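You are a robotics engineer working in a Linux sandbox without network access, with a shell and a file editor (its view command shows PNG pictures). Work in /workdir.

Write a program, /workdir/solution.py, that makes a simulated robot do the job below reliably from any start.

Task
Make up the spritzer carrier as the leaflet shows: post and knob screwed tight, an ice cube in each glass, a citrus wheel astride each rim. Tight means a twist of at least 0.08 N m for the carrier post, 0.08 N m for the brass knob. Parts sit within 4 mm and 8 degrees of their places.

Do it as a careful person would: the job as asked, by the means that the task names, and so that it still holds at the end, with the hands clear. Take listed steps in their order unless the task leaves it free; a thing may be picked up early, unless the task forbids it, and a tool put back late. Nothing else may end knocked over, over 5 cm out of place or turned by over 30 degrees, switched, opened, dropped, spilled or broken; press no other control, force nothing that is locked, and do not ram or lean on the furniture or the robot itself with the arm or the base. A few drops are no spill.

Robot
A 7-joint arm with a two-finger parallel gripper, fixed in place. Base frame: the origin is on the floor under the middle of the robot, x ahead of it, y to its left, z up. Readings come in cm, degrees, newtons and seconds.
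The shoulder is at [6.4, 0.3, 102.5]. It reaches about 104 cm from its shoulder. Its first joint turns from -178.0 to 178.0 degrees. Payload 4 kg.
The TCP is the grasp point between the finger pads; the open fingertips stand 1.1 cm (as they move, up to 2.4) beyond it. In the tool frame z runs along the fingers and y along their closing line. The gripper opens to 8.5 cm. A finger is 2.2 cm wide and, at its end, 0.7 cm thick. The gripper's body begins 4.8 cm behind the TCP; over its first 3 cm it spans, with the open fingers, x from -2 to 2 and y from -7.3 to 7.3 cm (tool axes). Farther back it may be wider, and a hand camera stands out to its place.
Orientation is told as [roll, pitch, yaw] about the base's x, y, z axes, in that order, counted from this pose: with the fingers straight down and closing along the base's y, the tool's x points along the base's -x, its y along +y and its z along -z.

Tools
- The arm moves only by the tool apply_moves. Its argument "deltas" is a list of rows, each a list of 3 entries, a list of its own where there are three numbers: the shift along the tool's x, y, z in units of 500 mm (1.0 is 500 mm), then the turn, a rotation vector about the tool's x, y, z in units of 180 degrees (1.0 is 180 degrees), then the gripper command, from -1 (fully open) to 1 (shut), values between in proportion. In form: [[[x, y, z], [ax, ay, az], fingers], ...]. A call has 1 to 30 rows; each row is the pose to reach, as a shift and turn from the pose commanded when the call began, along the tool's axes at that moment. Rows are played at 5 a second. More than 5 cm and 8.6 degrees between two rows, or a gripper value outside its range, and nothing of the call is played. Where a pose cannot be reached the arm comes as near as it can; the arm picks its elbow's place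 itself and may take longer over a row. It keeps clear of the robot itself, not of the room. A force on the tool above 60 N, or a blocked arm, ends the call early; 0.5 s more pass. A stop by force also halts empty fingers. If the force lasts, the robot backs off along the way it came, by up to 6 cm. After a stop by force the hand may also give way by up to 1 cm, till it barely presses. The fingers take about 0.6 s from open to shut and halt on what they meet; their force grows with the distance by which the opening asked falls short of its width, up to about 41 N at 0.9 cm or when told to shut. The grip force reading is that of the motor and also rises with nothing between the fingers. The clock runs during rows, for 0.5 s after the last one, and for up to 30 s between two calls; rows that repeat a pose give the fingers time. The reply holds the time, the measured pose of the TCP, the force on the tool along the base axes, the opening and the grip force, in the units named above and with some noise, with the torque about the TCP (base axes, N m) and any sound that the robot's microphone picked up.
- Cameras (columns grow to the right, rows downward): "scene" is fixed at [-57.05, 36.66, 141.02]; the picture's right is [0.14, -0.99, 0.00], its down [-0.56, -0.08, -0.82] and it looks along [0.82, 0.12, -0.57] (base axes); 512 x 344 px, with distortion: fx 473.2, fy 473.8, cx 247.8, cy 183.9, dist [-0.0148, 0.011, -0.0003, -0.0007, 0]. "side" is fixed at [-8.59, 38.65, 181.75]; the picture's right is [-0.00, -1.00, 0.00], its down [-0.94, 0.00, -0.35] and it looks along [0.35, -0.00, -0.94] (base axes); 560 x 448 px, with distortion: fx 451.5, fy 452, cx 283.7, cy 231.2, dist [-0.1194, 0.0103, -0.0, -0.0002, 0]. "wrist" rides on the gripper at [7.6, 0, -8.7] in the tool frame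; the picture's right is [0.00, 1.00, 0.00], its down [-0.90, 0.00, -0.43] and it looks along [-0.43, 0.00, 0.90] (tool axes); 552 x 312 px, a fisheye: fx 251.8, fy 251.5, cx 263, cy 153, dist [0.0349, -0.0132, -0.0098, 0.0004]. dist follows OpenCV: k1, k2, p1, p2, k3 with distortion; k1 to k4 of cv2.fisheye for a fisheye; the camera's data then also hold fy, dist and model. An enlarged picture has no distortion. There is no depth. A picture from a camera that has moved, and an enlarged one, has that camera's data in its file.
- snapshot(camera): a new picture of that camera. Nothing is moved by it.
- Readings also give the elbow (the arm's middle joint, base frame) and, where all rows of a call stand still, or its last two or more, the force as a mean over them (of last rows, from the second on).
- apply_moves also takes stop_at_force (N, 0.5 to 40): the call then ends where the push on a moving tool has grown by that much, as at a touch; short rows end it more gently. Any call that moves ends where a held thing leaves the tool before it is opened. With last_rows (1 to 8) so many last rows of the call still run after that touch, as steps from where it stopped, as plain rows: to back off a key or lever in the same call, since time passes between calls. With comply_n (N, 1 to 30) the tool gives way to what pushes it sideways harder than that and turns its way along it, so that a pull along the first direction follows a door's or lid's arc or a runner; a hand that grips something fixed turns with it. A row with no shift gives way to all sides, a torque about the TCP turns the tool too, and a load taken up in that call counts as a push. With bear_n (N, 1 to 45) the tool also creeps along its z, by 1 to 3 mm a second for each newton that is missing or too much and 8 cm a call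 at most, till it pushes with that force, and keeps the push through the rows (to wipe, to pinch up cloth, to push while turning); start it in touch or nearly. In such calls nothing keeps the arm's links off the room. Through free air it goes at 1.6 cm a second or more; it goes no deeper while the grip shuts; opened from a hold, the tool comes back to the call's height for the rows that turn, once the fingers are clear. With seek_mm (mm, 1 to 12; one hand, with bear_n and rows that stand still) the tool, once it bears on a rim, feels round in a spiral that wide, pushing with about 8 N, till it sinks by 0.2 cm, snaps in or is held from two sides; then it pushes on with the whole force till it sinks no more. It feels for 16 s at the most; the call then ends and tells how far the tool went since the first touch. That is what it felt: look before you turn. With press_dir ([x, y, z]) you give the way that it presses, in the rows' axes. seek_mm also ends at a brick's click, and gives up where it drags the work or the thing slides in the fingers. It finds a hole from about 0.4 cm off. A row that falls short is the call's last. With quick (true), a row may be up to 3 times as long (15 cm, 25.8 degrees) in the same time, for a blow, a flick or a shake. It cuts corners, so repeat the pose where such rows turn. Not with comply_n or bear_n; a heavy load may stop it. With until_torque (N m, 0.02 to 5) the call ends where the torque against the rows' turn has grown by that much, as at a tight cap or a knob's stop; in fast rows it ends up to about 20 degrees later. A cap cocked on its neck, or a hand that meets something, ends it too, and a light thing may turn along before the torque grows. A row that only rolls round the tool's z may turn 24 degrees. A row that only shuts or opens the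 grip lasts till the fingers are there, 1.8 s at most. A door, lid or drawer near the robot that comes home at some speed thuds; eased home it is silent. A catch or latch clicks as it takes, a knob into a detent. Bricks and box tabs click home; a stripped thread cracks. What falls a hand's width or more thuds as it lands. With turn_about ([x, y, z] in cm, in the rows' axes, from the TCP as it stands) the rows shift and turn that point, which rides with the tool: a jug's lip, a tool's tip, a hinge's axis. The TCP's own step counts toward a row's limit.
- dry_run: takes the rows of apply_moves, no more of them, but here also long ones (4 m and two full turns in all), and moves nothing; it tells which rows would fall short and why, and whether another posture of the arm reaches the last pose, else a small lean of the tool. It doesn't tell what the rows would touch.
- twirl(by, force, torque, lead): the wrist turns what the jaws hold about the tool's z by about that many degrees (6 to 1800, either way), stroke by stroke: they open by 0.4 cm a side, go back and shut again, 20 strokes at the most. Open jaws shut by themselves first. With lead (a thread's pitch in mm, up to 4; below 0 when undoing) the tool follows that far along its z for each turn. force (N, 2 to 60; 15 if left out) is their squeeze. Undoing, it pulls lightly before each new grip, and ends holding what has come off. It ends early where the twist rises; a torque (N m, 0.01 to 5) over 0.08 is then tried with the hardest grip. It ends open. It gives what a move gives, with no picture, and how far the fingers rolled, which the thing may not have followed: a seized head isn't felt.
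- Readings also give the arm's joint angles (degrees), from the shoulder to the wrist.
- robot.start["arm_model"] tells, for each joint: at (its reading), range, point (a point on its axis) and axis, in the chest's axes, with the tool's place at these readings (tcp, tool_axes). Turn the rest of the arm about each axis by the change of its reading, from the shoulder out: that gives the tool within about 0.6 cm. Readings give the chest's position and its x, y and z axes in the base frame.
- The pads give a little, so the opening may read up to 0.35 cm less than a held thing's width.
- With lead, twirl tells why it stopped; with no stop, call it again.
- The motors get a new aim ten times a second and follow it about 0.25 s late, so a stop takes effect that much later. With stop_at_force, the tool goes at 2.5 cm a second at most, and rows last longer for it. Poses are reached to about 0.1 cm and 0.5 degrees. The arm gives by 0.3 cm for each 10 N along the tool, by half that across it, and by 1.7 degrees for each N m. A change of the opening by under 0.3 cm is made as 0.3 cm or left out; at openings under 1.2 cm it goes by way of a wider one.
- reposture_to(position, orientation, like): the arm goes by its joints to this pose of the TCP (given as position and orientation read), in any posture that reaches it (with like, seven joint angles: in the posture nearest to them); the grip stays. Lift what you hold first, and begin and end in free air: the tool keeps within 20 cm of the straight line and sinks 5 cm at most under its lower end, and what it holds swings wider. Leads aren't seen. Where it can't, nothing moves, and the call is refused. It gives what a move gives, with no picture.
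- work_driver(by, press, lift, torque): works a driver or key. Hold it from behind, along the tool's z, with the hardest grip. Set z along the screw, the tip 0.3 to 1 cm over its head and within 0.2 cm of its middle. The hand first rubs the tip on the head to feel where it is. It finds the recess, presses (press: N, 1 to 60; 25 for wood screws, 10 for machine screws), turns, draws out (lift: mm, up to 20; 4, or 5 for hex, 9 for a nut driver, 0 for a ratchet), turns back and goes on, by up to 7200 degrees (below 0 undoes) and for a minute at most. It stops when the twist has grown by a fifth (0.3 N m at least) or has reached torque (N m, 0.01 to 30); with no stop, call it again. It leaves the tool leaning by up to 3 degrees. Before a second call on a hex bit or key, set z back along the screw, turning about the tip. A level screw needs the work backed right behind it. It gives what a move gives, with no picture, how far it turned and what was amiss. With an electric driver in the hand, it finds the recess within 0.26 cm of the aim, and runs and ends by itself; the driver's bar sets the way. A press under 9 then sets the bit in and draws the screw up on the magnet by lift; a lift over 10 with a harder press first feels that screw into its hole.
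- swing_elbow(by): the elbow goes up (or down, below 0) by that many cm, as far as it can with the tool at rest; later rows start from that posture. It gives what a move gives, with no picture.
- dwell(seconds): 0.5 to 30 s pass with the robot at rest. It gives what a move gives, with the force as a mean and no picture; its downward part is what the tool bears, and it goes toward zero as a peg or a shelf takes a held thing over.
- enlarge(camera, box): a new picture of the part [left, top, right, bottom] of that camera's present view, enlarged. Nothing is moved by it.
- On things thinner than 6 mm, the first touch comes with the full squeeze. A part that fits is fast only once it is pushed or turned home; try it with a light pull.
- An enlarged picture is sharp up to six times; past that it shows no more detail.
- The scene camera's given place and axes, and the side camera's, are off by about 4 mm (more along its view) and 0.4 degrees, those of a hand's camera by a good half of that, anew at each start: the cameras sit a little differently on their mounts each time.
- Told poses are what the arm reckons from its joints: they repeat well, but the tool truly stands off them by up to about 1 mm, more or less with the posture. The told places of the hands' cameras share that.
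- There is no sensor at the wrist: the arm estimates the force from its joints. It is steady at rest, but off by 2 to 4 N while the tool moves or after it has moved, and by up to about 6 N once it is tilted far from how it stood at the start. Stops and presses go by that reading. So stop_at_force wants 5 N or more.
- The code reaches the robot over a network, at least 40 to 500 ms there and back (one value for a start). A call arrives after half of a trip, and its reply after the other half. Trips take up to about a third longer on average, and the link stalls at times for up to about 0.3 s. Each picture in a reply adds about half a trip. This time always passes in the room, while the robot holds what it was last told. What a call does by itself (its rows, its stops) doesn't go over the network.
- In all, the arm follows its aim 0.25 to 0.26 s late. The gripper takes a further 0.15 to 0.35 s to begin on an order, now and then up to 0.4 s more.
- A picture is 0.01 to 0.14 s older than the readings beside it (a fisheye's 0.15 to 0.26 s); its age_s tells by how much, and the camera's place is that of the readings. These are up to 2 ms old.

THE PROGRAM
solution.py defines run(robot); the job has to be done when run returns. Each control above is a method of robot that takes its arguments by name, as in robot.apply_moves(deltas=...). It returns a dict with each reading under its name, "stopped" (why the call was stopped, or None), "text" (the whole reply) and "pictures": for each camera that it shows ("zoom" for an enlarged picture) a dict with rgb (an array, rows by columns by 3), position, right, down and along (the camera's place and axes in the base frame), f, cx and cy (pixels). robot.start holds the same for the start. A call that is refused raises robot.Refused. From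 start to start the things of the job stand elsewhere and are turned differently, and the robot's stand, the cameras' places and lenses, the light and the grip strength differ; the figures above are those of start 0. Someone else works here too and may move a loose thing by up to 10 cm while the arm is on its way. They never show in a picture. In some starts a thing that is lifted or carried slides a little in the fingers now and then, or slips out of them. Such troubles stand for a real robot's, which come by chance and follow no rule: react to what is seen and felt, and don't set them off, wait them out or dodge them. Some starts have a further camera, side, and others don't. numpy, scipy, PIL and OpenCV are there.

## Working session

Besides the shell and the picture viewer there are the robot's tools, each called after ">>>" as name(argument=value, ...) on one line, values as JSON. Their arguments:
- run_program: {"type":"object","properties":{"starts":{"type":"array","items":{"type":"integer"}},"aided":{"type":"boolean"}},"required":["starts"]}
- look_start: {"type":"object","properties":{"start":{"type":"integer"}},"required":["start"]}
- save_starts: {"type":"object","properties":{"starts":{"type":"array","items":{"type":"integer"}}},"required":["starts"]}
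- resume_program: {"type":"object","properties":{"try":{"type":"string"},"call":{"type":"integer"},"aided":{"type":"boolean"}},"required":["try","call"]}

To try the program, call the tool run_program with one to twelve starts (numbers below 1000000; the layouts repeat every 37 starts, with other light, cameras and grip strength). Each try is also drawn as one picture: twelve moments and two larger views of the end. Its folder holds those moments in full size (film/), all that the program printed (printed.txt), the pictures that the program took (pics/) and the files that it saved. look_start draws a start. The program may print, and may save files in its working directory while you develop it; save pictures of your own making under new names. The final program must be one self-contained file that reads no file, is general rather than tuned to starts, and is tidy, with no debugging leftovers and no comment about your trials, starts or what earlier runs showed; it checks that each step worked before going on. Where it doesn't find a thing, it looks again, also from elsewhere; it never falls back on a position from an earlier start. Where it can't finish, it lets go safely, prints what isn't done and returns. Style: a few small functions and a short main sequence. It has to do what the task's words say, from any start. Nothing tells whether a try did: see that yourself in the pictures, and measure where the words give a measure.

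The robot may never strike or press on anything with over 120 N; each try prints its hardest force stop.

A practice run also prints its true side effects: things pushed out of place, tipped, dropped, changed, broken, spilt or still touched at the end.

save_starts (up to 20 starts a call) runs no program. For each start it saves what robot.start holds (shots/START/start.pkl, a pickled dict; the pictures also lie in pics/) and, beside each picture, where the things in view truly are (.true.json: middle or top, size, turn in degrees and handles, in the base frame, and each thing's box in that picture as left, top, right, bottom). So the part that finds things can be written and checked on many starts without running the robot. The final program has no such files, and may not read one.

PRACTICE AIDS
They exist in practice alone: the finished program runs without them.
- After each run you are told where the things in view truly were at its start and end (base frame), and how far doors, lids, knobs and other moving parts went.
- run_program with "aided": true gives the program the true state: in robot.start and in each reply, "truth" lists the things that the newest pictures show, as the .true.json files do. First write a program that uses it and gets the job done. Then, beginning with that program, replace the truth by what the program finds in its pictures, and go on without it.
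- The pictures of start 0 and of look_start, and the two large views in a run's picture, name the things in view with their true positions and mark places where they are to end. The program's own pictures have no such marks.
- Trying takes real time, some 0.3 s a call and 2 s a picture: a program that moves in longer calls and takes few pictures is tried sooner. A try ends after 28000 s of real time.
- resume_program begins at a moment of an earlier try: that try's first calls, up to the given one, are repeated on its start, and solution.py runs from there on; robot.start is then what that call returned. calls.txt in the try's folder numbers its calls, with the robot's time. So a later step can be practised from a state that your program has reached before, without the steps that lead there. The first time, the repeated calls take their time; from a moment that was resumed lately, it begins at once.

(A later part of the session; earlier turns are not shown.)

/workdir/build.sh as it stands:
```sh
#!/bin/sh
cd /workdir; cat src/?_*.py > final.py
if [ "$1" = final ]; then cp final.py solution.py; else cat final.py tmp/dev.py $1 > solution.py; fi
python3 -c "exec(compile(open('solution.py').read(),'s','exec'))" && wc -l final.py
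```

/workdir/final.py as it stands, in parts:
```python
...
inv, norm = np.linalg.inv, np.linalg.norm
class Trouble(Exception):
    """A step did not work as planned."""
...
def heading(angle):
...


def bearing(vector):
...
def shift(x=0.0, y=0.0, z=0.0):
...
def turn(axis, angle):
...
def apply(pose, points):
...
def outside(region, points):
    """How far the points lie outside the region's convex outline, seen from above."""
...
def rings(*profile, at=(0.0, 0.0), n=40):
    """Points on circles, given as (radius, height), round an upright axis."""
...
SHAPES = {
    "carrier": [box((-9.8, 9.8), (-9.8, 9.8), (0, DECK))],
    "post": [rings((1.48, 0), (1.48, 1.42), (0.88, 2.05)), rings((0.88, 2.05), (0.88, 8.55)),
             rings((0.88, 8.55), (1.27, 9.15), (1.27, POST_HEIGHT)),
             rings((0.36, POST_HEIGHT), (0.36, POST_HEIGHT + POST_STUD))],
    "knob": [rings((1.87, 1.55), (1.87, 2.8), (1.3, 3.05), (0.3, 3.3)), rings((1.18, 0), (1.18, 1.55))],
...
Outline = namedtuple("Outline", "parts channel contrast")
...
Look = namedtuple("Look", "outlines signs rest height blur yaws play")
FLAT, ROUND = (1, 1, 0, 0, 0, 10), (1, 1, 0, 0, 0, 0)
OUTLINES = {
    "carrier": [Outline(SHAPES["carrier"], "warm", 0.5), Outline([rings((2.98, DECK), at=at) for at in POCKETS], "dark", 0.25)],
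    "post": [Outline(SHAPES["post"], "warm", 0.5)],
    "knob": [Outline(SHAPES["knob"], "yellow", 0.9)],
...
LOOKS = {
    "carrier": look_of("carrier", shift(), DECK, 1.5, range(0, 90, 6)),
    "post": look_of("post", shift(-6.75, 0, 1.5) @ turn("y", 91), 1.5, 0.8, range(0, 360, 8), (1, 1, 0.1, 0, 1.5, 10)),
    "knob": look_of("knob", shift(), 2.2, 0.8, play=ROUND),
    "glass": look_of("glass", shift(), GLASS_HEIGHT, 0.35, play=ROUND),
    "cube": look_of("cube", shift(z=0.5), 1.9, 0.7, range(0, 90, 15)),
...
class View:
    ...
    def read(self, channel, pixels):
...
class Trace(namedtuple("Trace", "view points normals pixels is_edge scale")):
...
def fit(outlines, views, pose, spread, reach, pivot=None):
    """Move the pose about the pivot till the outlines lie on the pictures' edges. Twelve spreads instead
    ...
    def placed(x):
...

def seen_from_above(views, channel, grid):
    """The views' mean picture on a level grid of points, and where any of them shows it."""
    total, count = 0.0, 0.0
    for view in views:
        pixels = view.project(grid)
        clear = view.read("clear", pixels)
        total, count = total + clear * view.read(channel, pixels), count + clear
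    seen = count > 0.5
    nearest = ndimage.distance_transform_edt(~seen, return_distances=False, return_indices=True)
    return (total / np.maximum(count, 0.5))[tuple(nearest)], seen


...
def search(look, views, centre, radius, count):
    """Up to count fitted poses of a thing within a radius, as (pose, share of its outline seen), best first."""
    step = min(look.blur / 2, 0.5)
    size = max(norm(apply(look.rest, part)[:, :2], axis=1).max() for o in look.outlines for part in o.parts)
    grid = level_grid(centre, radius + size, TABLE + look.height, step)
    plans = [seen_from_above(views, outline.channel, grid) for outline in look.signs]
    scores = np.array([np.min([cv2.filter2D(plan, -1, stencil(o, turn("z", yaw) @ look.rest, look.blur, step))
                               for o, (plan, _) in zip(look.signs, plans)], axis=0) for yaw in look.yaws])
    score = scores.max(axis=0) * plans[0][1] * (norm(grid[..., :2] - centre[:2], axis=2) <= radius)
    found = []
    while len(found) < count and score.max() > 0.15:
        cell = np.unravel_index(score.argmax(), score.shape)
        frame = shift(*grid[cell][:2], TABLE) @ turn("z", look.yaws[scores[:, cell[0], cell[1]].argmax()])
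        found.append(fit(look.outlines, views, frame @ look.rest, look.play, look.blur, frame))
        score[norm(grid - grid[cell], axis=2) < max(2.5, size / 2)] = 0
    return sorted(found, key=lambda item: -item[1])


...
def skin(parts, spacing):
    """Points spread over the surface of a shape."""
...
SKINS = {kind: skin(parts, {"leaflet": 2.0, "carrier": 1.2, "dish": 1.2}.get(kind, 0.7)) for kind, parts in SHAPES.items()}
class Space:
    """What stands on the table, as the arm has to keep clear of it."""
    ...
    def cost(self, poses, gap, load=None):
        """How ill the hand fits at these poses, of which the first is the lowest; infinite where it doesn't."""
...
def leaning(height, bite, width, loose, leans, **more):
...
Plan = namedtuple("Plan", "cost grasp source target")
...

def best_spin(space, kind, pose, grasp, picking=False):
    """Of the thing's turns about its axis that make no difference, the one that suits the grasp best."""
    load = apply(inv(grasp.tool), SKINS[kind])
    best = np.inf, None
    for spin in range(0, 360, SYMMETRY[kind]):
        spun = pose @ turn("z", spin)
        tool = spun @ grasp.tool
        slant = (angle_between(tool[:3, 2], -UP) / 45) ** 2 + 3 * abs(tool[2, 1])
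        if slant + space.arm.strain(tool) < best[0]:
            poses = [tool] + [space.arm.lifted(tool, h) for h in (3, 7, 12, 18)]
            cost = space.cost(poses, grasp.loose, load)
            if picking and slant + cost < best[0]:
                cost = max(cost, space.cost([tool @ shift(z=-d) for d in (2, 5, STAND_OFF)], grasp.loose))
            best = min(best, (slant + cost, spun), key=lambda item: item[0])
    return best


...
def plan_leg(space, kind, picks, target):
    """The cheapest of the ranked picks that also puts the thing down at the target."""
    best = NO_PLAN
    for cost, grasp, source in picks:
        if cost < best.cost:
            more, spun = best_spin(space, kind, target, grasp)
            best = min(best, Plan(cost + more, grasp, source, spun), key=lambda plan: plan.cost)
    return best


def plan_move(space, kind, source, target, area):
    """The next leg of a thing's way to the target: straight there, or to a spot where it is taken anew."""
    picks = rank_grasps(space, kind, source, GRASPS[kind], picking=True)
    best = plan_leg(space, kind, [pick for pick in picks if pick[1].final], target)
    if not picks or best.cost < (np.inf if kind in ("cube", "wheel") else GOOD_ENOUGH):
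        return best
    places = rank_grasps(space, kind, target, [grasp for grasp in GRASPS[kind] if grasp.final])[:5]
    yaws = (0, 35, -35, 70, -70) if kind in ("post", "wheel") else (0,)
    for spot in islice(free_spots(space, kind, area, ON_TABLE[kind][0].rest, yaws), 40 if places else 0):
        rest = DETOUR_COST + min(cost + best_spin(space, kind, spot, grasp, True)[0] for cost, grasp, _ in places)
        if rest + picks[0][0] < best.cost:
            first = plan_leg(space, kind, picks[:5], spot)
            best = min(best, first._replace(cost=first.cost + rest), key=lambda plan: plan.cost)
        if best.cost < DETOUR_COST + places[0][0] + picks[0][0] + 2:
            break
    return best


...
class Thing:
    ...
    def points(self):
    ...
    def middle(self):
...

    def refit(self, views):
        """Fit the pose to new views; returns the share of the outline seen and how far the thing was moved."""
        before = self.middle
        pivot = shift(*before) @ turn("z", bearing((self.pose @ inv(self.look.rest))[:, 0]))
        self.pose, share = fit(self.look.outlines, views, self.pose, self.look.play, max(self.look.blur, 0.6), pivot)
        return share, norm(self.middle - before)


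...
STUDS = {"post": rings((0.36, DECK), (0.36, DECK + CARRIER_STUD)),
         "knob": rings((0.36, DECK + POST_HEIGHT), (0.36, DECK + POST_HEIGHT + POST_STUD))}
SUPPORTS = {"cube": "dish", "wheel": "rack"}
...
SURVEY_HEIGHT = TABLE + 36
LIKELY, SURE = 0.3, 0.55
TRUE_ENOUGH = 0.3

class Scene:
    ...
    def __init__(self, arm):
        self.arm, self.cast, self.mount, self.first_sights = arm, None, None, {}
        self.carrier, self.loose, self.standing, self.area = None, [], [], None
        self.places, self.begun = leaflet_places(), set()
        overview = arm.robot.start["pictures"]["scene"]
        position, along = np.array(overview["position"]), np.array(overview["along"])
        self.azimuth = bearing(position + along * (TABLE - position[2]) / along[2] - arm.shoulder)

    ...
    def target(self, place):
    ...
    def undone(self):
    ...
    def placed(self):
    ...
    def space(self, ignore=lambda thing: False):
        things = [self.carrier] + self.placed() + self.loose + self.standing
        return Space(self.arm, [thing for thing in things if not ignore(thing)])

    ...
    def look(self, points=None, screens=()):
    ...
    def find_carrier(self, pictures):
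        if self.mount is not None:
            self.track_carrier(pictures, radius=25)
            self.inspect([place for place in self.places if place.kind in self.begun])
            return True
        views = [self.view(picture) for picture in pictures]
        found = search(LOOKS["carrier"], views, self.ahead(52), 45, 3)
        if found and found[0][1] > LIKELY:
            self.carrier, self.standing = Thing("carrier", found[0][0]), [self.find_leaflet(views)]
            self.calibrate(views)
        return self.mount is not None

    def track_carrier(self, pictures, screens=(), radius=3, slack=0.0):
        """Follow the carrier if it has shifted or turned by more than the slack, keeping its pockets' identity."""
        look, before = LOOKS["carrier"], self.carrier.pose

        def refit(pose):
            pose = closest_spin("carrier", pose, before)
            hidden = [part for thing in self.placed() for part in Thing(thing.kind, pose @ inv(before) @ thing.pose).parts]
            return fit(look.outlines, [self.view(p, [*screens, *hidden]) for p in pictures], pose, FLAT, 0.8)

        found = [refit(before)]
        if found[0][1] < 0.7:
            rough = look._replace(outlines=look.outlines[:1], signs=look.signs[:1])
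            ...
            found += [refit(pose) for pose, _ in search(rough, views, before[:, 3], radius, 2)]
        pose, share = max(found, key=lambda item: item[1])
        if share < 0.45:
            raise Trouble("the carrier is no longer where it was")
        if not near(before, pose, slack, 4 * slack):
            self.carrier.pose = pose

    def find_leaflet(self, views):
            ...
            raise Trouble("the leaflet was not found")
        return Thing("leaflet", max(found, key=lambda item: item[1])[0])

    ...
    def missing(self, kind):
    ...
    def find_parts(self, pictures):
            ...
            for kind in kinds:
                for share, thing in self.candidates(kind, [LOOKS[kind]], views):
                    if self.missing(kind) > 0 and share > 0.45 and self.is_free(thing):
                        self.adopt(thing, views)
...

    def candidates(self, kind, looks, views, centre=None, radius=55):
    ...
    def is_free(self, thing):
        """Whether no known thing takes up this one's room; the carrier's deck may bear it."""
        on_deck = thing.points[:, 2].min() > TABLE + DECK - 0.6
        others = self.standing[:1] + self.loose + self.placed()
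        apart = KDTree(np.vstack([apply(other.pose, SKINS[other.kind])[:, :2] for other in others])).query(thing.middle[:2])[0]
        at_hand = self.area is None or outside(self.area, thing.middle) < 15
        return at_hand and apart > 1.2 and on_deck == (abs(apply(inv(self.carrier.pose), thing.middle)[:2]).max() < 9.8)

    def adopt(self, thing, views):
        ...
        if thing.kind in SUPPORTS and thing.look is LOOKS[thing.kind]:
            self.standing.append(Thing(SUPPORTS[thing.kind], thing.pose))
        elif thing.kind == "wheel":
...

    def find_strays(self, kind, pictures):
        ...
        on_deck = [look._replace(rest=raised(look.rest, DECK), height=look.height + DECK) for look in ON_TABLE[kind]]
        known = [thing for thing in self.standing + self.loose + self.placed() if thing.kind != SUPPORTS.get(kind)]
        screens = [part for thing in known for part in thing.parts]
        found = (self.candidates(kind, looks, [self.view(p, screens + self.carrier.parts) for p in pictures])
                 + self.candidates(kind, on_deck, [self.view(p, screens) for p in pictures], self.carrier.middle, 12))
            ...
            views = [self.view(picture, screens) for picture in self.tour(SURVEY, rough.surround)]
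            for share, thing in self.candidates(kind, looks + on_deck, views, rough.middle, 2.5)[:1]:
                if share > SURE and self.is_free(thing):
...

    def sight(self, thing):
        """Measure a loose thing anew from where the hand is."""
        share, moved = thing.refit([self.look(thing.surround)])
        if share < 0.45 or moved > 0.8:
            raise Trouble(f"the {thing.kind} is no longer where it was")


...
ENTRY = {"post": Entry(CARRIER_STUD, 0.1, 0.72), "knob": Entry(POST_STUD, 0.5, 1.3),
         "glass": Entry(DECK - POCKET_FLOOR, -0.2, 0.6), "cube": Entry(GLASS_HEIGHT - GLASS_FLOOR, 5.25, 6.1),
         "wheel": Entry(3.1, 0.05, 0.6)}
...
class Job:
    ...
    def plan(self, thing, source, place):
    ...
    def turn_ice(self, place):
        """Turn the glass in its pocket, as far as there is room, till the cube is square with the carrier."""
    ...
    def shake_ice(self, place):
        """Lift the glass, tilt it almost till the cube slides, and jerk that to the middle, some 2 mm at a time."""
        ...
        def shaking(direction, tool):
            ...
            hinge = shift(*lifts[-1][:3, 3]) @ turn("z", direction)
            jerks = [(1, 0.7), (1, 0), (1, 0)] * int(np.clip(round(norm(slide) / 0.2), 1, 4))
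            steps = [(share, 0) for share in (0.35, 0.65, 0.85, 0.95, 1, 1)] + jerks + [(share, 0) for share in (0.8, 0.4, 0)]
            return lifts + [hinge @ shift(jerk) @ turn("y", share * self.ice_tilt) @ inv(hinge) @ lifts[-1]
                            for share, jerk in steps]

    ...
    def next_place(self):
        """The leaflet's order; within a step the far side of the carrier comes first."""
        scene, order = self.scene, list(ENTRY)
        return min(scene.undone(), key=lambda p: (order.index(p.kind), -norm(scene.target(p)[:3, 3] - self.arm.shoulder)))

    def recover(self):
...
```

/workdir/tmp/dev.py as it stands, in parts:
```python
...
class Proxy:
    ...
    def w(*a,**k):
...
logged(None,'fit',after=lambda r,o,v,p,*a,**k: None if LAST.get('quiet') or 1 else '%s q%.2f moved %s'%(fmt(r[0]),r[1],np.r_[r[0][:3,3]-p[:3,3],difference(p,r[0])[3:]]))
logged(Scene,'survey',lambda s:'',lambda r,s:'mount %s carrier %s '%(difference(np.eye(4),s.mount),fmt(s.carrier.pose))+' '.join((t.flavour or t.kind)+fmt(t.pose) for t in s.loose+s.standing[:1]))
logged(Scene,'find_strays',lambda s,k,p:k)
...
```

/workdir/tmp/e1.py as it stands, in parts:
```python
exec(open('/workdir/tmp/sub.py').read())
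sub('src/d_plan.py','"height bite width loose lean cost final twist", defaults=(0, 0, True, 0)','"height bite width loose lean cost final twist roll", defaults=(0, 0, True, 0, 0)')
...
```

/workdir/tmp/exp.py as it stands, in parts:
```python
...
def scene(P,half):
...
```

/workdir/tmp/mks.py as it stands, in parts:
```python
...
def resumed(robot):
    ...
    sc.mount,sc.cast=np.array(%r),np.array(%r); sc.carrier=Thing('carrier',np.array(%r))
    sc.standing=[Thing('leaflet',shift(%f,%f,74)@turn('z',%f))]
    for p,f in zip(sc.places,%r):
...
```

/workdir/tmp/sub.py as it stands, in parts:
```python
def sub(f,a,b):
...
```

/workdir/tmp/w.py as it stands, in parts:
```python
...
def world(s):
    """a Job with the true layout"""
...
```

>>> run_program(starts=[88])

```text
start 88: the program ran to its end; ended at 298 s after 135 calls; force stops 0; side effects: none; picture: runs/055_start88/film.png
truly, at the start (base frame, cm): spritzer carrier middle [43.0, 38.3, 76.0], turned -41.0 degrees; spritzer glass middle [18.8, 36.8, 78.2], turned -130.0 degrees; berry ice cube middle [48.9, 15.5, 75.9], turned -49.0 degrees; lime wheel middle [62.3, 32.8, 76.9], turned 31.0 degrees; spritzer glass middle [30.9, 27.4, 78.2], turned 97.0 degrees; berry ice cube middle [53.3, 11.4, 75.9], turned -45.0 degrees; lemon wheel middle [65.0, 28.3, 76.9], turned 31.0 degrees; spritzer glass middle [19.3, 74.1, 78.2], turned 152.0 degrees; berry ice cube middle [53.0, 19.9, 75.9], turned -41.0 degrees; lime wheel middle [67.7, 23.9, 76.9], turned 31.0 degrees; spritzer glass middle [6.1, 52.3, 78.2], turned 148.0 degrees; berry ice cube middle [57.4, 15.7, 75.9], turned -37.0 degrees; lemon wheel middle [70.4, 19.4, 76.9], turned 31.0 degrees; carrier post middle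 [29.4, 54.9, 75.4], turned -88.0 degrees; brass knob middle [10.3, 42.7, 75.6], turned -2.0 degrees; ice dish middle [53.2, 15.6, 74.6], turned -43.0 degrees
truly, at the end (base frame, cm): spritzer carrier middle [43.0, 38.3, 76.0], turned -41.0 degrees; spritzer glass middle [18.8, 36.8, 78.2], turned -130.0 degrees; berry ice cube middle [48.9, 15.5, 75.9], turned -49.0 degrees; lime wheel middle [62.3, 32.8, 76.9], turned 31.0 degrees; spritzer glass middle [30.9, 27.4, 78.2], turned 97.0 degrees; berry ice cube middle [21.3, 52.9, 76.1], turned -94.0 degrees; lemon wheel middle [65.0, 28.3, 76.9], turned 31.0 degrees; spritzer glass middle [18.9, 74.3, 78.2], turned 150.0 degrees; berry ice cube middle [11.3, 64.1, 75.4], turned -54.0 degrees; lime wheel middle [67.7, 23.9, 76.9], turned 31.0 degrees; spritzer glass middle [20.9, 52.6, 76.8], turned 86.0 degrees; berry ice cube middle [14.7, 89.8, 75.4], turned 14.0 degrees; lemon wheel middle [70.4, 19.4, 76.9], turned 31.0 degrees; carrier post middle [29.4, 54.9, 75.4], turned -88.0 degrees; brass knob middle [10.3, 42.7, 75.6], turned -2.0 degrees; leaflet middle [59.4, 58.6, 87.3], turned -46.0 degrees
0 done 139 s  [':sight the glass is no longer where it was', ':sight the glass is no longer where it was']
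```

```bash
cd /workdir && ./build.sh && cat tmp/off.py; sed -n 1,60p tmp/mc2.py; ls shots | wc -l
```

```text
1471 final.py
import sys; sys.path.insert(0,'/workdir/tmp')
import rec
exec(open('/workdir/final.py').read())
np.set_printoptions(precision=2,suppress=True,linewidth=200,sign=' ')
def mk(r,screens=()):
    r=dict(r,fingers=[apply(r['tool'],p) for p in finger_shape(r['gap'])])
    return View(r,r['cast'] if r['cast'] is not None else colour_cast([r]),r['mount'] if r['mount'] is not None else np.eye(4),r['fingers']+list(screens))
def true(r,kind,xyz):
    ts=[t for t in r['truth'] or [] if kind in t['name'].split()[-1]]
    return min(ts,key=lambda t:norm(np.array(t['centre'])-xyz)) if ts else None
def draw(r,v,outs,pose,col=(0,255,0),im=None):
    im=r['rgb'].copy() if im is None else im
    for o in outs:
        p,_=v.silhouette(o.parts,pose)
        if len(p):
            for u in v.project(apply(pose,p)): cv2.circle(im,(int(round(u[0]*4)),int(round(u[1]*4))),5,col,-1,cv2.LINE_AA,2)
    return im
def fmt(p): return '(%.2f %.2f %.2f|%.1f t%.1f)'%(*p[:3,3],bearing(p[:,0]) if abs(p[2,2])>.7 else bearing(p[:,2]),angle_between(p[:3,2],UP))
exec(open('/workdir/tmp/w.py').read())
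for s in range(37):
    job=world(s); sc=job.scene; p=sc.places[0]; th=[t for t in sc.loose if t.kind=='post'][0]; out=''; t=time.time()
    for _ in range(4):
        try: plan,t2=job.choose(p)
        except Trouble: out+='X'; break
        out+=' %s%d/%.0f:%.1f'%(t2.kind[0],plan.grasp.lean,plan.grasp.height,plan.cost)
        if norm((inv(job.goal(p))@plan.target)[:3,3])<0.01: break
        t2.pose=plan.target
    print(s,out,end=' | ',flush=True)
37
```

```bash
cd /workdir && cat tmp/w.py; cat > tmp/mc3.py <<'E'
exec(open('/workdir/tmp/w.py').read())
class Got(Exception): pass
def co(self,t,p): raise Got(p)
Job.close_on=co
for s in map(int,sys.argv[1:]):
    job=world(s); sc=job.scene; out=[]
    sc.loose=[t for t in sc.loose if t.kind=='wheel']
    for p in sc.places: p.filled=p.kind!='wheel'
    for p in sc.places:
        if p.kind!='cube': continue
        t=sc.target(p); d=t[:3,3]-job.arm.shoulder; r=norm(d[:2]); o=''
        if r>58 or r<36:
            for a in range(0,360,60):
                p.seen=shift(*(-0.6*heading(bearing(d)+a)))@t
                try: job.shake_ice(p)
                except Got as g: o+='%d'%min(g.args[0].cost,9)
                except Trouble: o+='X'
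            o+='/'
            for a in (-40,40):
                p.seen=t@turn('z',a)
                try: job.turn_ice(p)
                except Got as g: o+='%d'%min(g.args[0].cost,9)
                except Trouble: o+='X'
            out.append('%.0f:%s'%(r,o))
    print(s,*out,flush=True)
E
(timeout 560 python3 tmp/mc3.py $(seq 0 2 36) > tmp/o1.txt 2>&1 &) ; timeout 560 python3 tmp/mc3.py $(seq 1 2 36) > tmp/o2.txt 2>&1; sleep 15; sort -n tmp/o1.txt tmp/o2.txt
```

```text
exec(open('/workdir/tmp/off.py').read())
import pickle,json,glob,time
L=pickle.load(open('/workdir/tmp/leaflets.pkl','rb'))
def truth(s):
    T={}
    for f in glob.glob('/workdir/shots/%d/**/*.true.json'%s,recursive=True):
        d=json.load(open(f))
        for t in (d if isinstance(d,list) else d['things']): T[(t['name'],tuple(t['centre']))]=t
    return list(T.values())
class FakeArm(Kinematics): pass
def world(s):
    """a Job with the true layout"""
    st=pickle.load(open(f'/workdir/shots/{s}/start.pkl','rb'))
    class R: start=st
    job=Job(R); sc=job.scene
    for t in truth(s):
        k=[k for k in ('post','knob','glass','cube','wheel','carrier') if t['name'].endswith(k) and t['name'].split()[0] in('spritzer','berry','lime','lemon','carrier','brass')]
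        if not k: continue
        k=k[0]; th=Thing(k,shift(*t['centre'][:2],74)@turn('z',t['yaw'])@LOOKS[k].rest,LOOKS[k])
        if k=='carrier': sc.carrier=th; continue
        if k=='wheel': th.flavour=t['name'].split()[0]
        sc.loose.append(th)
        if k in SUPPORTS: sc.standing.append(Thing(SUPPORTS[k],th.pose))
    ok=min(apply(inv(L[s]),[t.pose[:3,3] for t in sc.loose if t.kind!='glass'])[:,1]*-1)>-8 and s not in (0,4,8,9,18,28)
    lf=Thing('leaflet',L[s] if ok else shift(200,200,74)); sc.standing.insert(0,lf)
    sc.area=np.vstack([t.middle for t in sc.loose]+[sc.carrier.points]+[lf.points[:4]]*int(ok))
    return job
0 35:000100/33
1 73:X12421/43 63:000001/33 59:000000/33 70:421002/33
2
3
4 61:000100/33
5
6
7 34:000101/33 35:010100/33
8 58:000000/33
9 59:001000/33 60:000010/33
10 64:101000/33 64:000010/33
11 60:000100/33
12
13 58:000100/33
14 59:001000/33 59:000010/33
15 65:100100/77 59:000010/33
16
17 59:000010/33
18 31:010200/33 33:000101/33
19 63:000100/33 60:001000/33
20 66:300010/33 67:301000/33
21 60:001000/33 62:000100/33
22 64:101000/33 66:100010/33
23 67:301000/33 67:310011/44
24 59:000000/33 60:001000/33 67:300100/88
26 63:001000/33 65:100000/33
```

```bash
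cd /workdir && pkill -f mc3.py; sort -n tmp/o1.txt tmp/o2.txt | tail -8; awk 'length>120{print FILENAME":"FNR": "$0}' src/*.py
```

```text
18 31:010200/33 33:000101/33
19 63:000100/33 60:001000/33
20 66:300010/33 67:301000/33
21 60:001000/33 62:000100/33
22 64:101000/33 66:100010/33
23 67:301000/33 67:310011/44
24 59:000000/33 60:001000/33 67:300100/88
26 63:001000/33 65:100000/33
src/c_vision.py:12:     "carrier": [Outline(SHAPES["carrier"], "warm", 0.5), Outline([rings((2.98, DECK), at=at) for at in POCKETS], "dark", 0.25)],
src/c_vision.py:20: MARKS = {"post": [Outline([rings((1.5, 0), (1.5, 1.5))], "yellow", 0.7)], "cube": [Outline([rings((0.8, 1.4))], "berry", 0.15)]}
src/d_plan.py:98: SKINS = {kind: skin(parts, {"leaflet": 2.0, "carrier": 1.2, "dish": 1.2}.get(kind, 0.7)) for kind, parts in SHAPES.items()}
src/d_plan.py:187:     "wheel": leaning(1.6, 0.6, 0.8, 2.6, (0, 5, 10, -8, 16, -16, 22)) + leaning(1.2, 0.5, 0.8, 2.6, (55, -55), final=False)
src/d_plan.py:288:             best = min(best, Plan(grasp.cost + space.cost(path, grasp.loose), grasp, spun, spun), key=lambda plan: plan.cost)
src/f_scene.py:148:             hidden = [part for thing in self.placed() for part in Thing(thing.kind, pose @ inv(before) @ thing.pose).parts]
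src/f_scene.py:199:         pose, share = max((fit(outlines, [view], target @ start, spread, 0.7) for start in starts), key=lambda item: item[1])
src/f_scene.py:225:         self.loose = [thing for thing in self.loose for share, moved in [thing.refit(views)] if share > 0.45 and moved < 0.4
src/f_scene.py:232:             self.area = np.vstack([thing.middle for thing in self.loose] + [self.carrier.points, self.standing[0].points[:4]])
src/f_scene.py:240:         found = [(share, Thing(kind, pose, look)) for look in looks for pose, share in search(look, views, centre, radius, count)]
src/f_scene.py:247:         apart = KDTree(np.vstack([apply(other.pose, SKINS[other.kind])[:, :2] for other in others])).query(thing.middle[:2])[0]
src/f_scene.py:272:         found = (thing for share, thing in sorted(found, key=lambda item: -item[0]) if share > 0.2 and self.is_free(thing))
src/g_job.py:5: # Ice would be dented by a full squeeze, so the fingers stop a little under its width; inside a glass the fingers have little room to open.
src/g_job.py:161:             pose, share = fit([Outline([STUDS[kind]], "yellow", 0.6)], [view], scene.carrier.pose, (0.1, 0.1, 0, 0, 0, 0), 0.3)
src/g_job.py:252:             steps = [(share, 0) for share in (0.35, 0.65, 0.85, 0.95, 1, 1)] + jerks + [(share, 0) for share in (0.8, 0.4, 0)]
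src/g_job.py:322:         return min(scene.undone(), key=lambda p: (order.index(p.kind), -norm(scene.target(p)[:3, 3] - self.arm.shoulder)))
```

```bash
cd /workdir && cp -r src tmp/src_bak1 && python3 - <<'E'
exec(open('tmp/sub.py').read())
V,D,S,J='src/c_vision.py','src/d_plan.py','src/f_scene.py','src/g_job.py'
sub(V,'''"warm", 0.5), Outline([rings((2.98''','''"warm", 0.5),
                Outline([rings((2.98''')
sub(V,'''"yellow", 0.7)], "cube": [''','''"yellow", 0.7)],
         "cube": [''')
sub(V,'''def seen_from_above(''','''def best_first(found):
    """Finds, each with the share of its outline that was seen, in the order of that share."""
    return sorted(found, key=lambda find: -find[1])


def seen_from_above(''')
sub(V,"    return sorted(found, key=lambda item: -item[1])\n","    return best_first(found)\n")
sub(D,'''SKINS = {kind: skin(parts, {"leaflet": 2.0, "carrier": 1.2, "dish": 1.2}.get(kind, 0.7)) for kind, parts in SHAPES.items()}''',
'''SKINS = {kind: skin(parts, {"leaflet": 2.0, "carrier": 1.2, "dish": 1.2}.get(kind, 0.7))
         for kind, parts in SHAPES.items()}''')
sub(D,'''16, -16, 22)) + leaning(1.2''','''16, -16, 22))
             + leaning(1.2''')
sub(D,'''def best_spin(''','''def cheaper(*plans):
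    return min(plans, key=lambda plan: plan.cost)


def best_spin(''')
sub(D,"best = min(best, Plan(cost + more, grasp, source, spun), key=lambda plan: plan.cost)","best = cheaper(best, Plan(cost + more, grasp, source, spun))")
sub(D,"best = min(best, first._replace(cost=first.cost + rest), key=lambda plan: plan.cost)","best = cheaper(best, first._replace(cost=first.cost + rest))")
sub(D,"best = min(best, Plan(grasp.cost + space.cost(path, grasp.loose), grasp, spun, spun), key=lambda plan: plan.cost)","best = cheaper(best, Plan(grasp.cost + space.cost(path, grasp.loose), grasp, spun, spun))")
sub(S,'''            hidden = [part for thing in self.placed() for part in Thing(thing.kind, pose @ inv(before) @ thing.pose).parts]
''','''            hidden = [apply(pose @ inv(before), part) for thing in self.placed() for part in thing.parts]
''')
sub(S,"        pose, share = max(found, key=lambda item: item[1])\n","        pose, share = best_first(found)[0]\n")
sub(S,'''Thing("leaflet", max(found, key=lambda item: item[1])[0])''','''Thing("leaflet", best_first(found)[0][0])''')
sub(S,"pose, share = max((fit(outlines, [view], target @ start, spread, 0.7) for start in starts), key=lambda item: item[1])","pose, share = best_first(fit(outlines, [view], target @ start, spread, 0.7) for start in starts)[0]")
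sub(S,'''        self.loose = [thing for thing in self.loose for share, moved in [thing.refit(views)] if share > 0.45 and moved < 0.4
                      and all(norm(thing.middle - other.middle) > 1.5 for other in self.placed())]
''','''        self.loose = [thing for thing in self.loose if thing.is_still_there(views, 0.4)
                      and all(norm(thing.middle - other.middle) > 1.5 for other in self.placed())]
''')
sub(S,'''    def refit(self, views):
        """Fit the pose to new views; returns the share of the outline seen and how far the thing was moved."""''','''    def is_still_there(self, views, within):
        """Fit the pose to new views; tells whether the thing is seen, and within that distance of where it was."""''')
sub(S,"        return share, norm(self.middle - before)\n","        return share > FAIR and norm(self.middle - before) < within\n")
sub(S,'''        share, moved = thing.refit([self.look(thing.surround)])
        if share < 0.45 or moved > 0.8:''','''        if not thing.is_still_there([self.look(thing.surround)], 0.8):''')
sub(S,"LIKELY, SURE = 0.3, 0.55\n","")
sub(V,"FLAT, ROUND = (1, 1, 0, 0, 0, 10), (1, 1, 0, 0, 0, 0)\n","""FLAT, ROUND = (1, 1, 0, 0, 0, 10), (1, 1, 0, 0, 0, 0)
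# Shares of an outline that has to meet edges in the pictures.
LIKELY, FAIR, SURE = 0.3, 0.45, 0.55
""")
sub(S,"        if share < 0.45:\n            raise Trouble(\"the carrier","        if share < FAIR:\n            raise Trouble(\"the carrier")
sub(S,'''                for share, thing in self.candidates(kind, [LOOKS[kind]], views):
                    if self.missing(kind) > 0 and share > 0.45''','''                for thing, share in self.candidates(kind, [LOOKS[kind]], views):
                    if self.missing(kind) > 0 and share > FAIR''')
sub(S,'''            self.area = np.vstack([thing.middle for thing in self.loose] + [self.carrier.points, self.standing[0].points[:4]])
''','''            self.area = np.vstack([self.carrier.points, self.leaflet.points[:4], *(t.middle for t in self.loose)])
''')
sub(S,'''        found = [(share, Thing(kind, pose, look)) for look in looks for pose, share in search(look, views, centre, radius, count)]
        return sorted(found, key=lambda item: -item[0])
''','''        return best_first((Thing(kind, pose, look), share) for look in looks
                          for pose, share in search(look, views, centre, radius, count))
''')
sub(S,'''        others = self.standing[:1] + self.loose + self.placed()
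        apart = KDTree(np.vstack([apply(other.pose, SKINS[other.kind])[:, :2] for other in others])).query(thing.middle[:2])[0]
        at_hand = self.area is None or outside(self.area, thing.middle) < 15
        return at_hand and apart > 1.2 and on_deck == (abs(apply(inv(self.carrier.pose), thing.middle)[:2]).max() < 9.8)
''','''        over_deck = abs(apply(inv(self.carrier.pose), thing.middle)[:2]).max() < 9.8
        others = Space(self.arm, [self.leaflet] + self.loose + self.placed()).points
        at_hand = self.area is None or outside(self.area, thing.middle) < 15
        return at_hand and on_deck == over_deck and norm((others - thing.middle)[:, :2], axis=1).min() > 1.2
''')
sub(S,'''        found = (thing for share, thing in sorted(found, key=lambda item: -item[0]) if share > 0.2 and self.is_free(thing))
''','''        found = (thing for thing, share in best_first(found) if share > 0.2 and self.is_free(thing))
''')
sub(S,"for share, thing in self.candidates(kind, looks + on_deck","for thing, share in self.candidates(kind, looks + on_deck")
sub(S,"self.carrier, self.loose, self.standing, self.area = None, [], [], None","self.carrier, self.leaflet, self.area, self.loose, self.supports = None, None, None, [], []")
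sub(S,"things = [self.carrier] + self.placed() + self.loose + self.standing","things = [self.carrier, self.leaflet] + self.supports + self.loose + self.placed()")
sub(S,'self.carrier, self.standing = Thing("carrier", found[0][0]), [self.find_leaflet(views)]','self.carrier, self.leaflet = Thing("carrier", found[0][0]), self.find_leaflet(views)')
sub(S,"self.standing.append(Thing(SUPPORTS","self.supports.append(Thing(SUPPORTS")
sub(S,'''        known = [thing for thing in self.standing + self.loose + self.placed() if thing.kind != SUPPORTS.get(kind)]
        screens = [part for thing in known for part in thing.parts]
''','''        known = [self.leaflet] + self.supports + self.loose + self.placed()
        screens = [part for thing in known if thing.kind != SUPPORTS.get(kind) for part in thing.parts]
''')
sub(J,'''# Ice would be dented by a full squeeze, so the fingers stop a little under its width; inside a glass the fingers have little room to open.''',
'''# A full squeeze would dent the ice, and inside a glass the fingers have little room to open.''')
sub(J,'''            pose, share = fit([Outline([STUDS[kind]], "yellow", 0.6)], [view], scene.carrier.pose, (0.1, 0.1, 0, 0, 0, 0), 0.3)
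''','''            stud = Outline([STUDS[kind]], "yellow", 0.6)
            pose, share = fit([stud], [view], scene.carrier.pose, (0.1, 0.1, 0, 0, 0, 0), 0.3)
''')
sub(J,'''            jerks = [(1, 0.7), (1, 0), (1, 0)] * int(np.clip(round(norm(slide) / 0.2), 1, 4))
            steps = [(share, 0) for share in (0.35, 0.65, 0.85, 0.95, 1, 1)] + jerks + [(share, 0) for share in (0.8, 0.4, 0)]
''','''            steps = [(share, 0) for share in (0.35, 0.65, 0.85, 0.95, 1, 1)]
            steps += [(1, 0.7), (1, 0), (1, 0)] * int(np.clip(round(norm(slide) / 0.2), 1, 4))
            steps += [(share, 0) for share in (0.8, 0.4, 0)]
''')
sub(J,'''        scene, order = self.scene, list(ENTRY)
        return min(scene.undone(), key=lambda p: (order.index(p.kind), -norm(scene.target(p)[:3, 3] - self.arm.shoulder)))
''','''        def rank(place):
            return list(ENTRY).index(place.kind), -norm(self.scene.target(place)[:3, 3] - self.arm.shoulder)

        return min(self.scene.undone(), key=rank)
''')
sub('tmp/dev.py',"s.loose+s.standing[:1]","s.loose+[s.leaflet]")
sub('tmp/w.py',"sc.standing.append","sc.supports.append"); sub('tmp/w.py',"sc.standing.insert(0,lf)","sc.leaflet=lf")
sub('tmp/mks.py',"sc.standing=[Thing('leaflet',shift(%f,%f,74)@turn('z',%f))]","sc.leaflet=Thing('leaflet',shift(%f,%f,74)@turn('z',%f))")
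E
./build.sh; grep -n "standing\|refit" src/*.py; awk 'length>120{print FILENAME":"FNR": "$0}' src/*.py; python3 -m pyflakes final.py 2>&1 | head; cat tmp/chaos.py
```

```text
1488 final.py
src/d_plan.py:286:    """The cheapest grasp on a standing glass that leaves room for a motion, which maps the tool's pose to a path."""
src/f_scene.py:145:        def refit(pose):
src/f_scene.py:150:        found = [refit(before)]
src/f_scene.py:154:            found += [refit(pose) for pose, _ in search(rough, views, before[:, 3], radius, 2)]
python3.13: No module named pyflakes
# dev hook: opens the fingers in mid-carry for chosen kinds
import random,os
CH=dict(PLAN)
_play=Arm.play
def play(s,poses,stride=4.5,**o):
    j=globals().get('JOB')
    if j and j.held and s.load is not None and s.gap<2.7 and not o and len(poses)>6 and 'cross' in [f.name for f in traceback.extract_stack()]:
        l=CH.get(j.held.kind)
        if l:
            f=l.pop(0)
            if f is not None:
                k=max(1,int(f*len(poses))); _play(s,poses[:k],stride); g=s.gap; s.gap=min(j.grasp.width+2,8.5)
                P('CHAOS drop',j.held.kind,s.at[:3,3]); _play(s,[s.aim]*5); s.gap=g; _play(s,[s.aim]*3)
                raise Trouble('the thing has slipped from the fingers')
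    return _play(s,poses,stride,**o)
Arm.play=play
```

>>> run_program(starts=[112,130,131,132,134,136])

```text
start 112: the program ran to its end; ended at 1044 s after 385 calls; force stops 0; side effects: none; picture: runs/056_start112/film.png
truly, at the start (base frame, cm): spritzer carrier middle [42.8, 54.9, 76.0], turned 38.0 degrees; spritzer glass middle [23.5, 45.1, 78.2], turned -132.0 degrees; berry ice cube middle [46.9, 22.7, 75.9], turned -54.0 degrees; lime wheel middle [58.4, 43.8, 76.9], turned 49.0 degrees; spritzer glass middle [11.1, 59.1, 78.2], turned 6.0 degrees; berry ice cube middle [50.9, 18.3, 75.9], turned -50.0 degrees; lemon wheel middle [62.3, 40.4, 76.9], turned 49.0 degrees; spritzer glass middle [24.5, 61.0, 78.2], turned 19.0 degrees; berry ice cube middle [51.4, 26.8, 75.9], turned -46.0 degrees; lime wheel middle [66.3, 37.0, 76.9], turned 49.0 degrees; spritzer glass middle [22.3, 78.5, 78.2], turned -22.0 degrees; berry ice cube middle [55.4, 22.3, 75.9], turned -42.0 degrees; lemon wheel middle [70.2, 33.6, 76.9], turned 49.0 degrees; carrier post middle [15.9, 69.5, 75.4], turned 121.0 degrees; brass knob middle [34.1, 77.0, 75.6], turned -172.0 degrees
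truly, at the end (base frame, cm): spritzer carrier middle [42.8, 55.0, 76.0], turned 36.0 degrees; spritzer glass middle [44.0, 62.6, 79.4], turned -96.0 degrees; berry ice cube middle [35.2, 56.4, 77.5], turned -144.0 degrees; lime wheel middle [44.4, 65.3, 83.0], turned 81.0 degrees; spritzer glass middle [50.4, 53.8, 79.4], turned 42.0 degrees; berry ice cube middle [50.5, 53.8, 77.5], turned 126.0 degrees; lemon wheel middle [53.0, 53.5, 83.0], turned -9.0 degrees; spritzer glass middle [35.3, 56.3, 79.4], turned 145.0 degrees; berry ice cube middle [41.7, 47.5, 77.5], turned 35.0 degrees; lime wheel middle [41.1, 44.8, 83.0], turned 81.0 degrees; spritzer glass middle [41.6, 47.5, 79.4], turned 41.0 degrees; berry ice cube middle [44.3, 62.4, 77.5], turned -58.0 degrees; lemon wheel middle [32.7, 56.5, 83.0], turned 172.0 degrees; carrier post middle [42.8, 55.0, 83.6], turned -81.0 degrees; brass knob middle [42.8, 55.0, 91.0], turned -126.0 degrees; leaflet middle [65.0, 65.8, 87.3], turned -48.0 degrees
14 done 483 s  ['cube:fill the cube is not in its place', 'shake_ice', 'shake_ice'] c 0.30/-4 c 0.21/-0 c 0.10/-0 c 0.22/2 w 0.04/-0 w 0.11/1 w 0.10/0 w 0.06/0

start 130: the program ran to its end; ended at 1576 s after 571 calls; force stops 0; side effects: none; picture: runs/056_start130/film.png
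truly, at the start (base frame, cm): spritzer carrier middle [44.0, 41.1, 76.0], turned 29.0 degrees; spritzer glass middle [36.4, 23.8, 78.2], turned 107.0 degrees; berry ice cube middle [51.3, 13.4, 75.9], turned -37.0 degrees; lime wheel middle [64.3, 26.7, 76.9], turned 54.0 degrees; spritzer glass middle [15.0, 60.1, 78.2], turned -56.0 degrees; berry ice cube middle [56.4, 10.4, 75.9], turned -33.0 degrees; lemon wheel middle [68.5, 23.7, 76.9], turned 54.0 degrees; spritzer glass middle [28.9, 51.4, 78.2], turned 86.0 degrees; berry ice cube middle [54.3, 18.6, 75.9], turned -29.0 degrees; lime wheel middle [72.7, 20.7, 76.9], turned 54.0 degrees; spritzer glass middle [22.8, 38.5, 78.2], turned -135.0 degrees; berry ice cube middle [59.5, 15.5, 75.9], turned -25.0 degrees; lemon wheel middle [76.9, 17.6, 76.9], turned 54.0 degrees; carrier post middle [44.3, 62.0, 75.4], turned -47.0 degrees; brass knob middle [32.9, 63.8, 75.6], turned -121.0 degrees; ice dish middle [55.4, 14.5, 74.6], turned -31.0 degrees
truly, at the end (base frame, cm): spritzer carrier middle [43.9, 41.1, 76.0], turned 23.0 degrees; spritzer glass middle [36.9, 44.0, 79.4], turned -140.0 degrees; berry ice cube middle [36.8, 44.0, 77.5], turned -67.0 degrees; lime wheel middle [47.7, 50.7, 83.0], turned 69.0 degrees; spritzer glass middle [41.2, 34.0, 79.4], turned -32.0 degrees; berry ice cube middle [51.1, 38.4, 77.5], turned -156.0 degrees; lemon wheel middle [53.5, 37.4, 83.0], turned -21.0 degrees; spritzer glass middle [46.7, 48.2, 79.4], turned 19.0 degrees; berry ice cube middle [40.9, 34.2, 77.5], turned 23.0 degrees; lime wheel middle [40.1, 31.5, 83.0], turned 69.0 degrees; spritzer glass middle [51.0, 38.4, 79.4], turned -112.0 degrees; berry ice cube middle [46.5, 48.1, 77.5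], turned -63.0 degrees; lemon wheel middle [34.4, 44.9, 83.0], turned 159.0 degrees; carrier post middle [43.9, 41.1, 83.6], turned 164.0 degrees; brass knob middle [43.9, 41.1, 91.0], turned -30.0 degrees; leaflet middle [63.6, 62.3, 87.3], turned -45.0 degrees
14 done 676 s  ['glass:close_on something is in the way of the glass', 'shake_ice', 'shake_ice', 'shake_ice', 'shake_ice', 'shake_ice', 'shake_ice', 'shake_ice', 'shake_ice', 'shake_ice', 'shake_ice', 'lemon wheel:line_up the thing has slipped from the fingers'] c 0.35/5 c 0.09/0 c 0.24/-1 c 0.07/0 w 0.05/0 w 0.08/0 w 0.04/0 w 0.12/-0

start 131: the program ran to its end; ended at 868 s after 289 calls; force stops 0; side effects: none; picture: runs/056_start131/film.png
truly, at the start (base frame, cm): spritzer carrier middle [49.8, 42.3, 76.0], turned 45.0 degrees; spritzer glass middle [30.9, 45.5, 78.2], turned -164.0 degrees; berry ice cube middle [56.4, 15.3, 75.9], turned -86.0 degrees; lime wheel middle [68.7, 28.1, 76.9], turned 44.0 degrees; spritzer glass middle [34.2, 29.1, 78.2], turned -115.0 degrees; berry ice cube middle [57.5, 9.3, 75.9], turned -82.0 degrees; lemon wheel middle [72.3, 24.4, 76.9], turned 44.0 degrees; spritzer glass middle [35.6, 53.1, 78.2], turned 44.0 degrees; berry ice cube middle [62.3, 16.3, 75.9], turned -78.0 degrees; lime wheel middle [76.0, 20.7, 76.9], turned 44.0 degrees; spritzer glass middle [25.3, 65.1, 78.2], turned 137.0 degrees; berry ice cube middle [63.4, 10.4, 75.9], turned -74.0 degrees; lemon wheel middle [79.6, 16.9, 76.9], turned 44.0 degrees; carrier post middle [39.8, 62.9, 75.4], turned -80.0 degrees; brass knob middle [22.7, 39.2, 75.6], turned -92.0 degrees; ice dish middle [59.9, 12.8, 74.6], turned -80.0 degrees
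truly, at the end (base frame, cm): spritzer carrier middle [49.9, 42.2, 76.0], turned 43.0 degrees; spritzer glass middle [50.1, 49.9, 79.4], turned -60.0 degrees; berry ice cube middle [57.5, 41.8, 77.5], turned -139.0 degrees; lime wheel middle [50.2, 52.5, 83.0], turned 88.0 degrees; spritzer glass middle [57.5, 42.1, 79.4], turned 18.0 degrees; berry ice cube middle [50.0, 49.8, 77.5], turned -134.0 degrees; lemon wheel middle [60.2, 41.9, 83.0], turned -2.0 degrees; spritzer glass middle [42.3, 42.5, 79.4], turned 87.0 degrees; berry ice cube middle [49.5, 34.6, 77.5], turned -47.0 degrees; lime wheel middle [49.4, 31.9, 83.0], turned -92.0 degrees; spritzer glass middle [49.7, 34.6, 79.4], turned 165.0 degrees; berry ice cube middle [42.4, 42.5, 77.5], turned -133.0 degrees; lemon wheel middle [39.5, 42.6, 83.0], turned -2.0 degrees; carrier post middle [49.9, 42.2, 83.6], turned -55.0 degrees; brass knob middle [49.9, 42.2, 91.0], turned 28.0 degrees; leaflet middle [67.8, 57.9, 87.3], turned -45.0 degrees
14 done 381 s  [] c 0.13/3 c 0.07/4 c 0.08/-0 c 0.12/-1 w 0.09/0 w 0.05/0 w 0.06/-0 w 0.07/-0

start 132: the program ran to its end; ended at 945 s after 348 calls; force stops 0; side effects: none; picture: runs/056_start132/film.png
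truly, at the start (base frame, cm): spritzer carrier middle [37.4, 45.8, 76.0], turned -141.0 degrees; spritzer glass middle [9.2, 55.4, 78.2], turned -112.0 degrees; berry ice cube middle [40.5, 19.2, 75.9], turned -54.0 degrees; lime wheel middle [55.9, 35.9, 76.9], turned 24.0 degrees; spritzer glass middle [19.2, 63.4, 78.2], turned 33.0 degrees; berry ice cube middle [44.6, 14.7, 75.9], turned -50.0 degrees; lemon wheel middle [58.0, 31.1, 76.9], turned 24.0 degrees; spritzer glass middle [16.8, 38.5, 78.2], turned 53.0 degrees; berry ice cube middle [45.0, 23.2, 75.9], turned -46.0 degrees; lime wheel middle [60.1, 26.4, 76.9], turned 24.0 degrees; spritzer glass middle [27.5, 67.4, 78.2], turned -145.0 degrees; berry ice cube middle [49.0, 18.8, 75.9], turned -42.0 degrees; lemon wheel middle [62.2, 21.6, 76.9], turned 24.0 degrees; carrier post middle [4.7, 73.3, 75.4], turned -16.0 degrees; brass knob middle [22.0, 52.0, 75.6], turned 148.0 degrees; ice dish middle [44.8, 19.0, 74.6], turned -48.0 degrees
truly, at the end (base frame, cm): spritzer carrier middle [37.4, 45.7, 76.0], turned -143.0 degrees; spritzer glass middle [38.5, 53.3, 79.4], turned -75.0 degrees; berry ice cube middle [36.4, 38.5, 77.5], turned -139.0 degrees; lime wheel middle [38.9, 55.9, 83.0], turned 82.0 degrees; spritzer glass middle [29.9, 46.8, 79.4], turned 70.0 degrees; berry ice cube middle [38.8, 53.4, 77.5], turned -144.0 degrees; lemon wheel middle [27.2, 47.3, 83.0], turned 171.0 degrees; spritzer glass middle [44.9, 44.7, 79.4], turned 89.0 degrees; berry ice cube middle [29.8, 46.9, 77.5], turned 34.0 degrees; lime wheel middle [35.8, 35.5, 83.0], turned 82.0 degrees; spritzer glass middle [36.3, 38.2, 79.4], turned -169.0 degrees; berry ice cube middle [45.0, 44.6, 77.5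], turned -56.0 degrees; lemon wheel middle [47.6, 44.3, 83.0], turned -8.0 degrees; carrier post middle [37.4, 45.7, 83.6], turned -123.0 degrees; brass knob middle [37.4, 45.7, 91.0], turned 161.0 degrees; leaflet middle [54.8, 63.8, 87.3], turned -44.0 degrees
14 done 429 s  ['post:sight the post is no longer where it was', 'shake_ice'] c 0.28/-1 c 0.06/-2 c 0.29/5 c 0.07/-0 w 0.09/-0 w 0.08/-0 w 0.05/0 w 0.11/0

start 134: the program ran to its end; ended at 1233 s after 521 calls; force stops 0; side effects: none; picture: runs/056_start134/film.png
truly, at the start (base frame, cm): spritzer carrier middle [46.4, 46.4, 76.0], turned 135.0 degrees; spritzer glass middle [21.8, 38.4, 78.2], turned 64.0 degrees; berry ice cube middle [48.1, 22.5, 75.9], turned -54.0 degrees; lime wheel middle [60.7, 31.4, 76.9], turned 56.0 degrees; spritzer glass middle [15.9, 44.7, 78.2], turned 52.0 degrees; berry ice cube middle [52.2, 18.0, 75.9], turned -50.0 degrees; lemon wheel middle [65.0, 28.4, 76.9], turned 56.0 degrees; spritzer glass middle [33.9, 32.3, 78.2], turned -168.0 degrees; berry ice cube middle [52.6, 26.5, 75.9], turned -46.0 degrees; lime wheel middle [69.3, 25.5, 76.9], turned 56.0 degrees; spritzer glass middle [40.6, 72.8, 78.2], turned -28.0 degrees; berry ice cube middle [56.6, 22.1, 75.9], turned -42.0 degrees; lemon wheel middle [73.6, 22.6, 76.9], turned 56.0 degrees; carrier post middle [27.8, 57.1, 75.4], turned -154.0 degrees; brass knob middle [23.2, 64.3, 75.6], turned -70.0 degrees; ice dish middle [52.4, 22.3, 74.6], turned -48.0 degrees
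truly, at the end (base frame, cm): spritzer carrier middle [46.4, 46.4, 76.0], turned 135.0 degrees; spritzer glass middle [54.0, 46.4, 79.4], turned -131.0 degrees; berry ice cube middle [48.1, 22.5, 75.9], turned -54.0 degrees; lime wheel middle [60.7, 31.4, 76.9], turned 56.0 degrees; spritzer glass middle [11.1, 43.6, 2.9], turned 10.0 degrees; berry ice cube middle [52.2, 18.0, 75.9], turned -50.0 degrees; lemon wheel middle [65.0, 28.4, 76.9], turned 56.0 degrees; spritzer glass middle [46.4, 54.1, 79.4], turned -123.0 degrees; berry ice cube middle [52.6, 26.5, 75.9], turned -46.0 degrees; lime wheel middle [69.3, 25.5, 76.9], turned 56.0 degrees; spritzer glass middle [40.6, 72.8, 78.2], turned -28.0 degrees; berry ice cube middle [56.6, 22.1, 75.9], turned -42.0 degrees; lemon wheel middle [73.6, 22.6, 76.9], turned 56.0 degrees; carrier post middle [46.4, 46.4, 83.6], turned 145.0 degrees; brass knob middle [46.4, 46.4, 91.0], turned 58.0 degrees
4 done 520 s  ['glass:line_up the thing has slipped from the fingers']

start 136: the program ran to its end; ended at 919 s after 307 calls; force stops 0; side effects: none; picture: runs/056_start136/film.png
truly, at the start (base frame, cm): spritzer carrier middle [47.6, 36.4, 76.0], turned -45.0 degrees; spritzer glass middle [23.1, 51.5, 78.2], turned 135.0 degrees; berry ice cube middle [58.7, 14.1, 75.9], turned -41.0 degrees; lime wheel middle [68.1, 35.1, 76.9], turned 27.0 degrees; spritzer glass middle [13.0, 59.5, 78.2], turned -130.0 degrees; berry ice cube middle [63.6, 10.7, 75.9], turned -37.0 degrees; lemon wheel middle [70.5, 30.4, 76.9], turned 27.0 degrees; spritzer glass middle [38.1, 61.8, 78.2], turned 43.0 degrees; berry ice cube middle [62.1, 19.0, 75.9], turned -33.0 degrees; lime wheel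 middle [72.9, 25.8, 76.9], turned 27.0 degrees; spritzer glass middle [35.5, 74.7, 78.2], turned -122.0 degrees; berry ice cube middle [67.0, 15.6, 75.9], turned -29.0 degrees; lemon wheel middle [75.3, 21.2, 76.9], turned 27.0 degrees; carrier post middle [58.9, 46.7, 75.4], turned 124.0 degrees; brass knob middle [39.9, 53.1, 75.6], turned -166.0 degrees
truly, at the end (base frame, cm): spritzer carrier middle [47.6, 36.4, 76.0], turned -46.0 degrees; spritzer glass middle [55.2, 36.3, 79.4], turned -91.0 degrees; berry ice cube middle [47.7, 44.1, 77.5], turned -136.0 degrees; lime wheel middle [37.2, 36.5, 83.0], turned 179.0 degrees; spritzer glass middle [47.7, 44.0, 79.4], turned -176.0 degrees; berry ice cube middle [55.3, 36.3, 77.5], turned -48.0 degrees; lemon wheel middle [47.5, 26.1, 83.0], turned -91.0 degrees; spritzer glass middle [47.5, 28.8, 79.4], turned 177.0 degrees; berry ice cube middle [47.5, 28.8, 77.5], turned 132.0 degrees; lime wheel middle [57.9, 36.3, 83.0], turned -1.0 degrees; spritzer glass middle [40.0, 36.5, 79.4], turned 146.0 degrees; berry ice cube middle [39.9, 36.5, 77.5], turned -46.0 degrees; lemon wheel middle [47.7, 46.7, 83.0], turned 89.0 degrees; carrier post middle [47.6, 36.4, 83.6], turned 146.0 degrees; brass knob middle [47.6, 36.4, 91.0], turned -123.0 degrees; leaflet middle [64.3, 61.1, 87.3], turned -45.0 degrees
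14 done 421 s  [] c 0.06/0 c 0.05/-4 c 0.05/-2 c 0.06/-1 w 0.03/-0 w 0.09/-1 w 0.08/-0 w 0.02/-0
```

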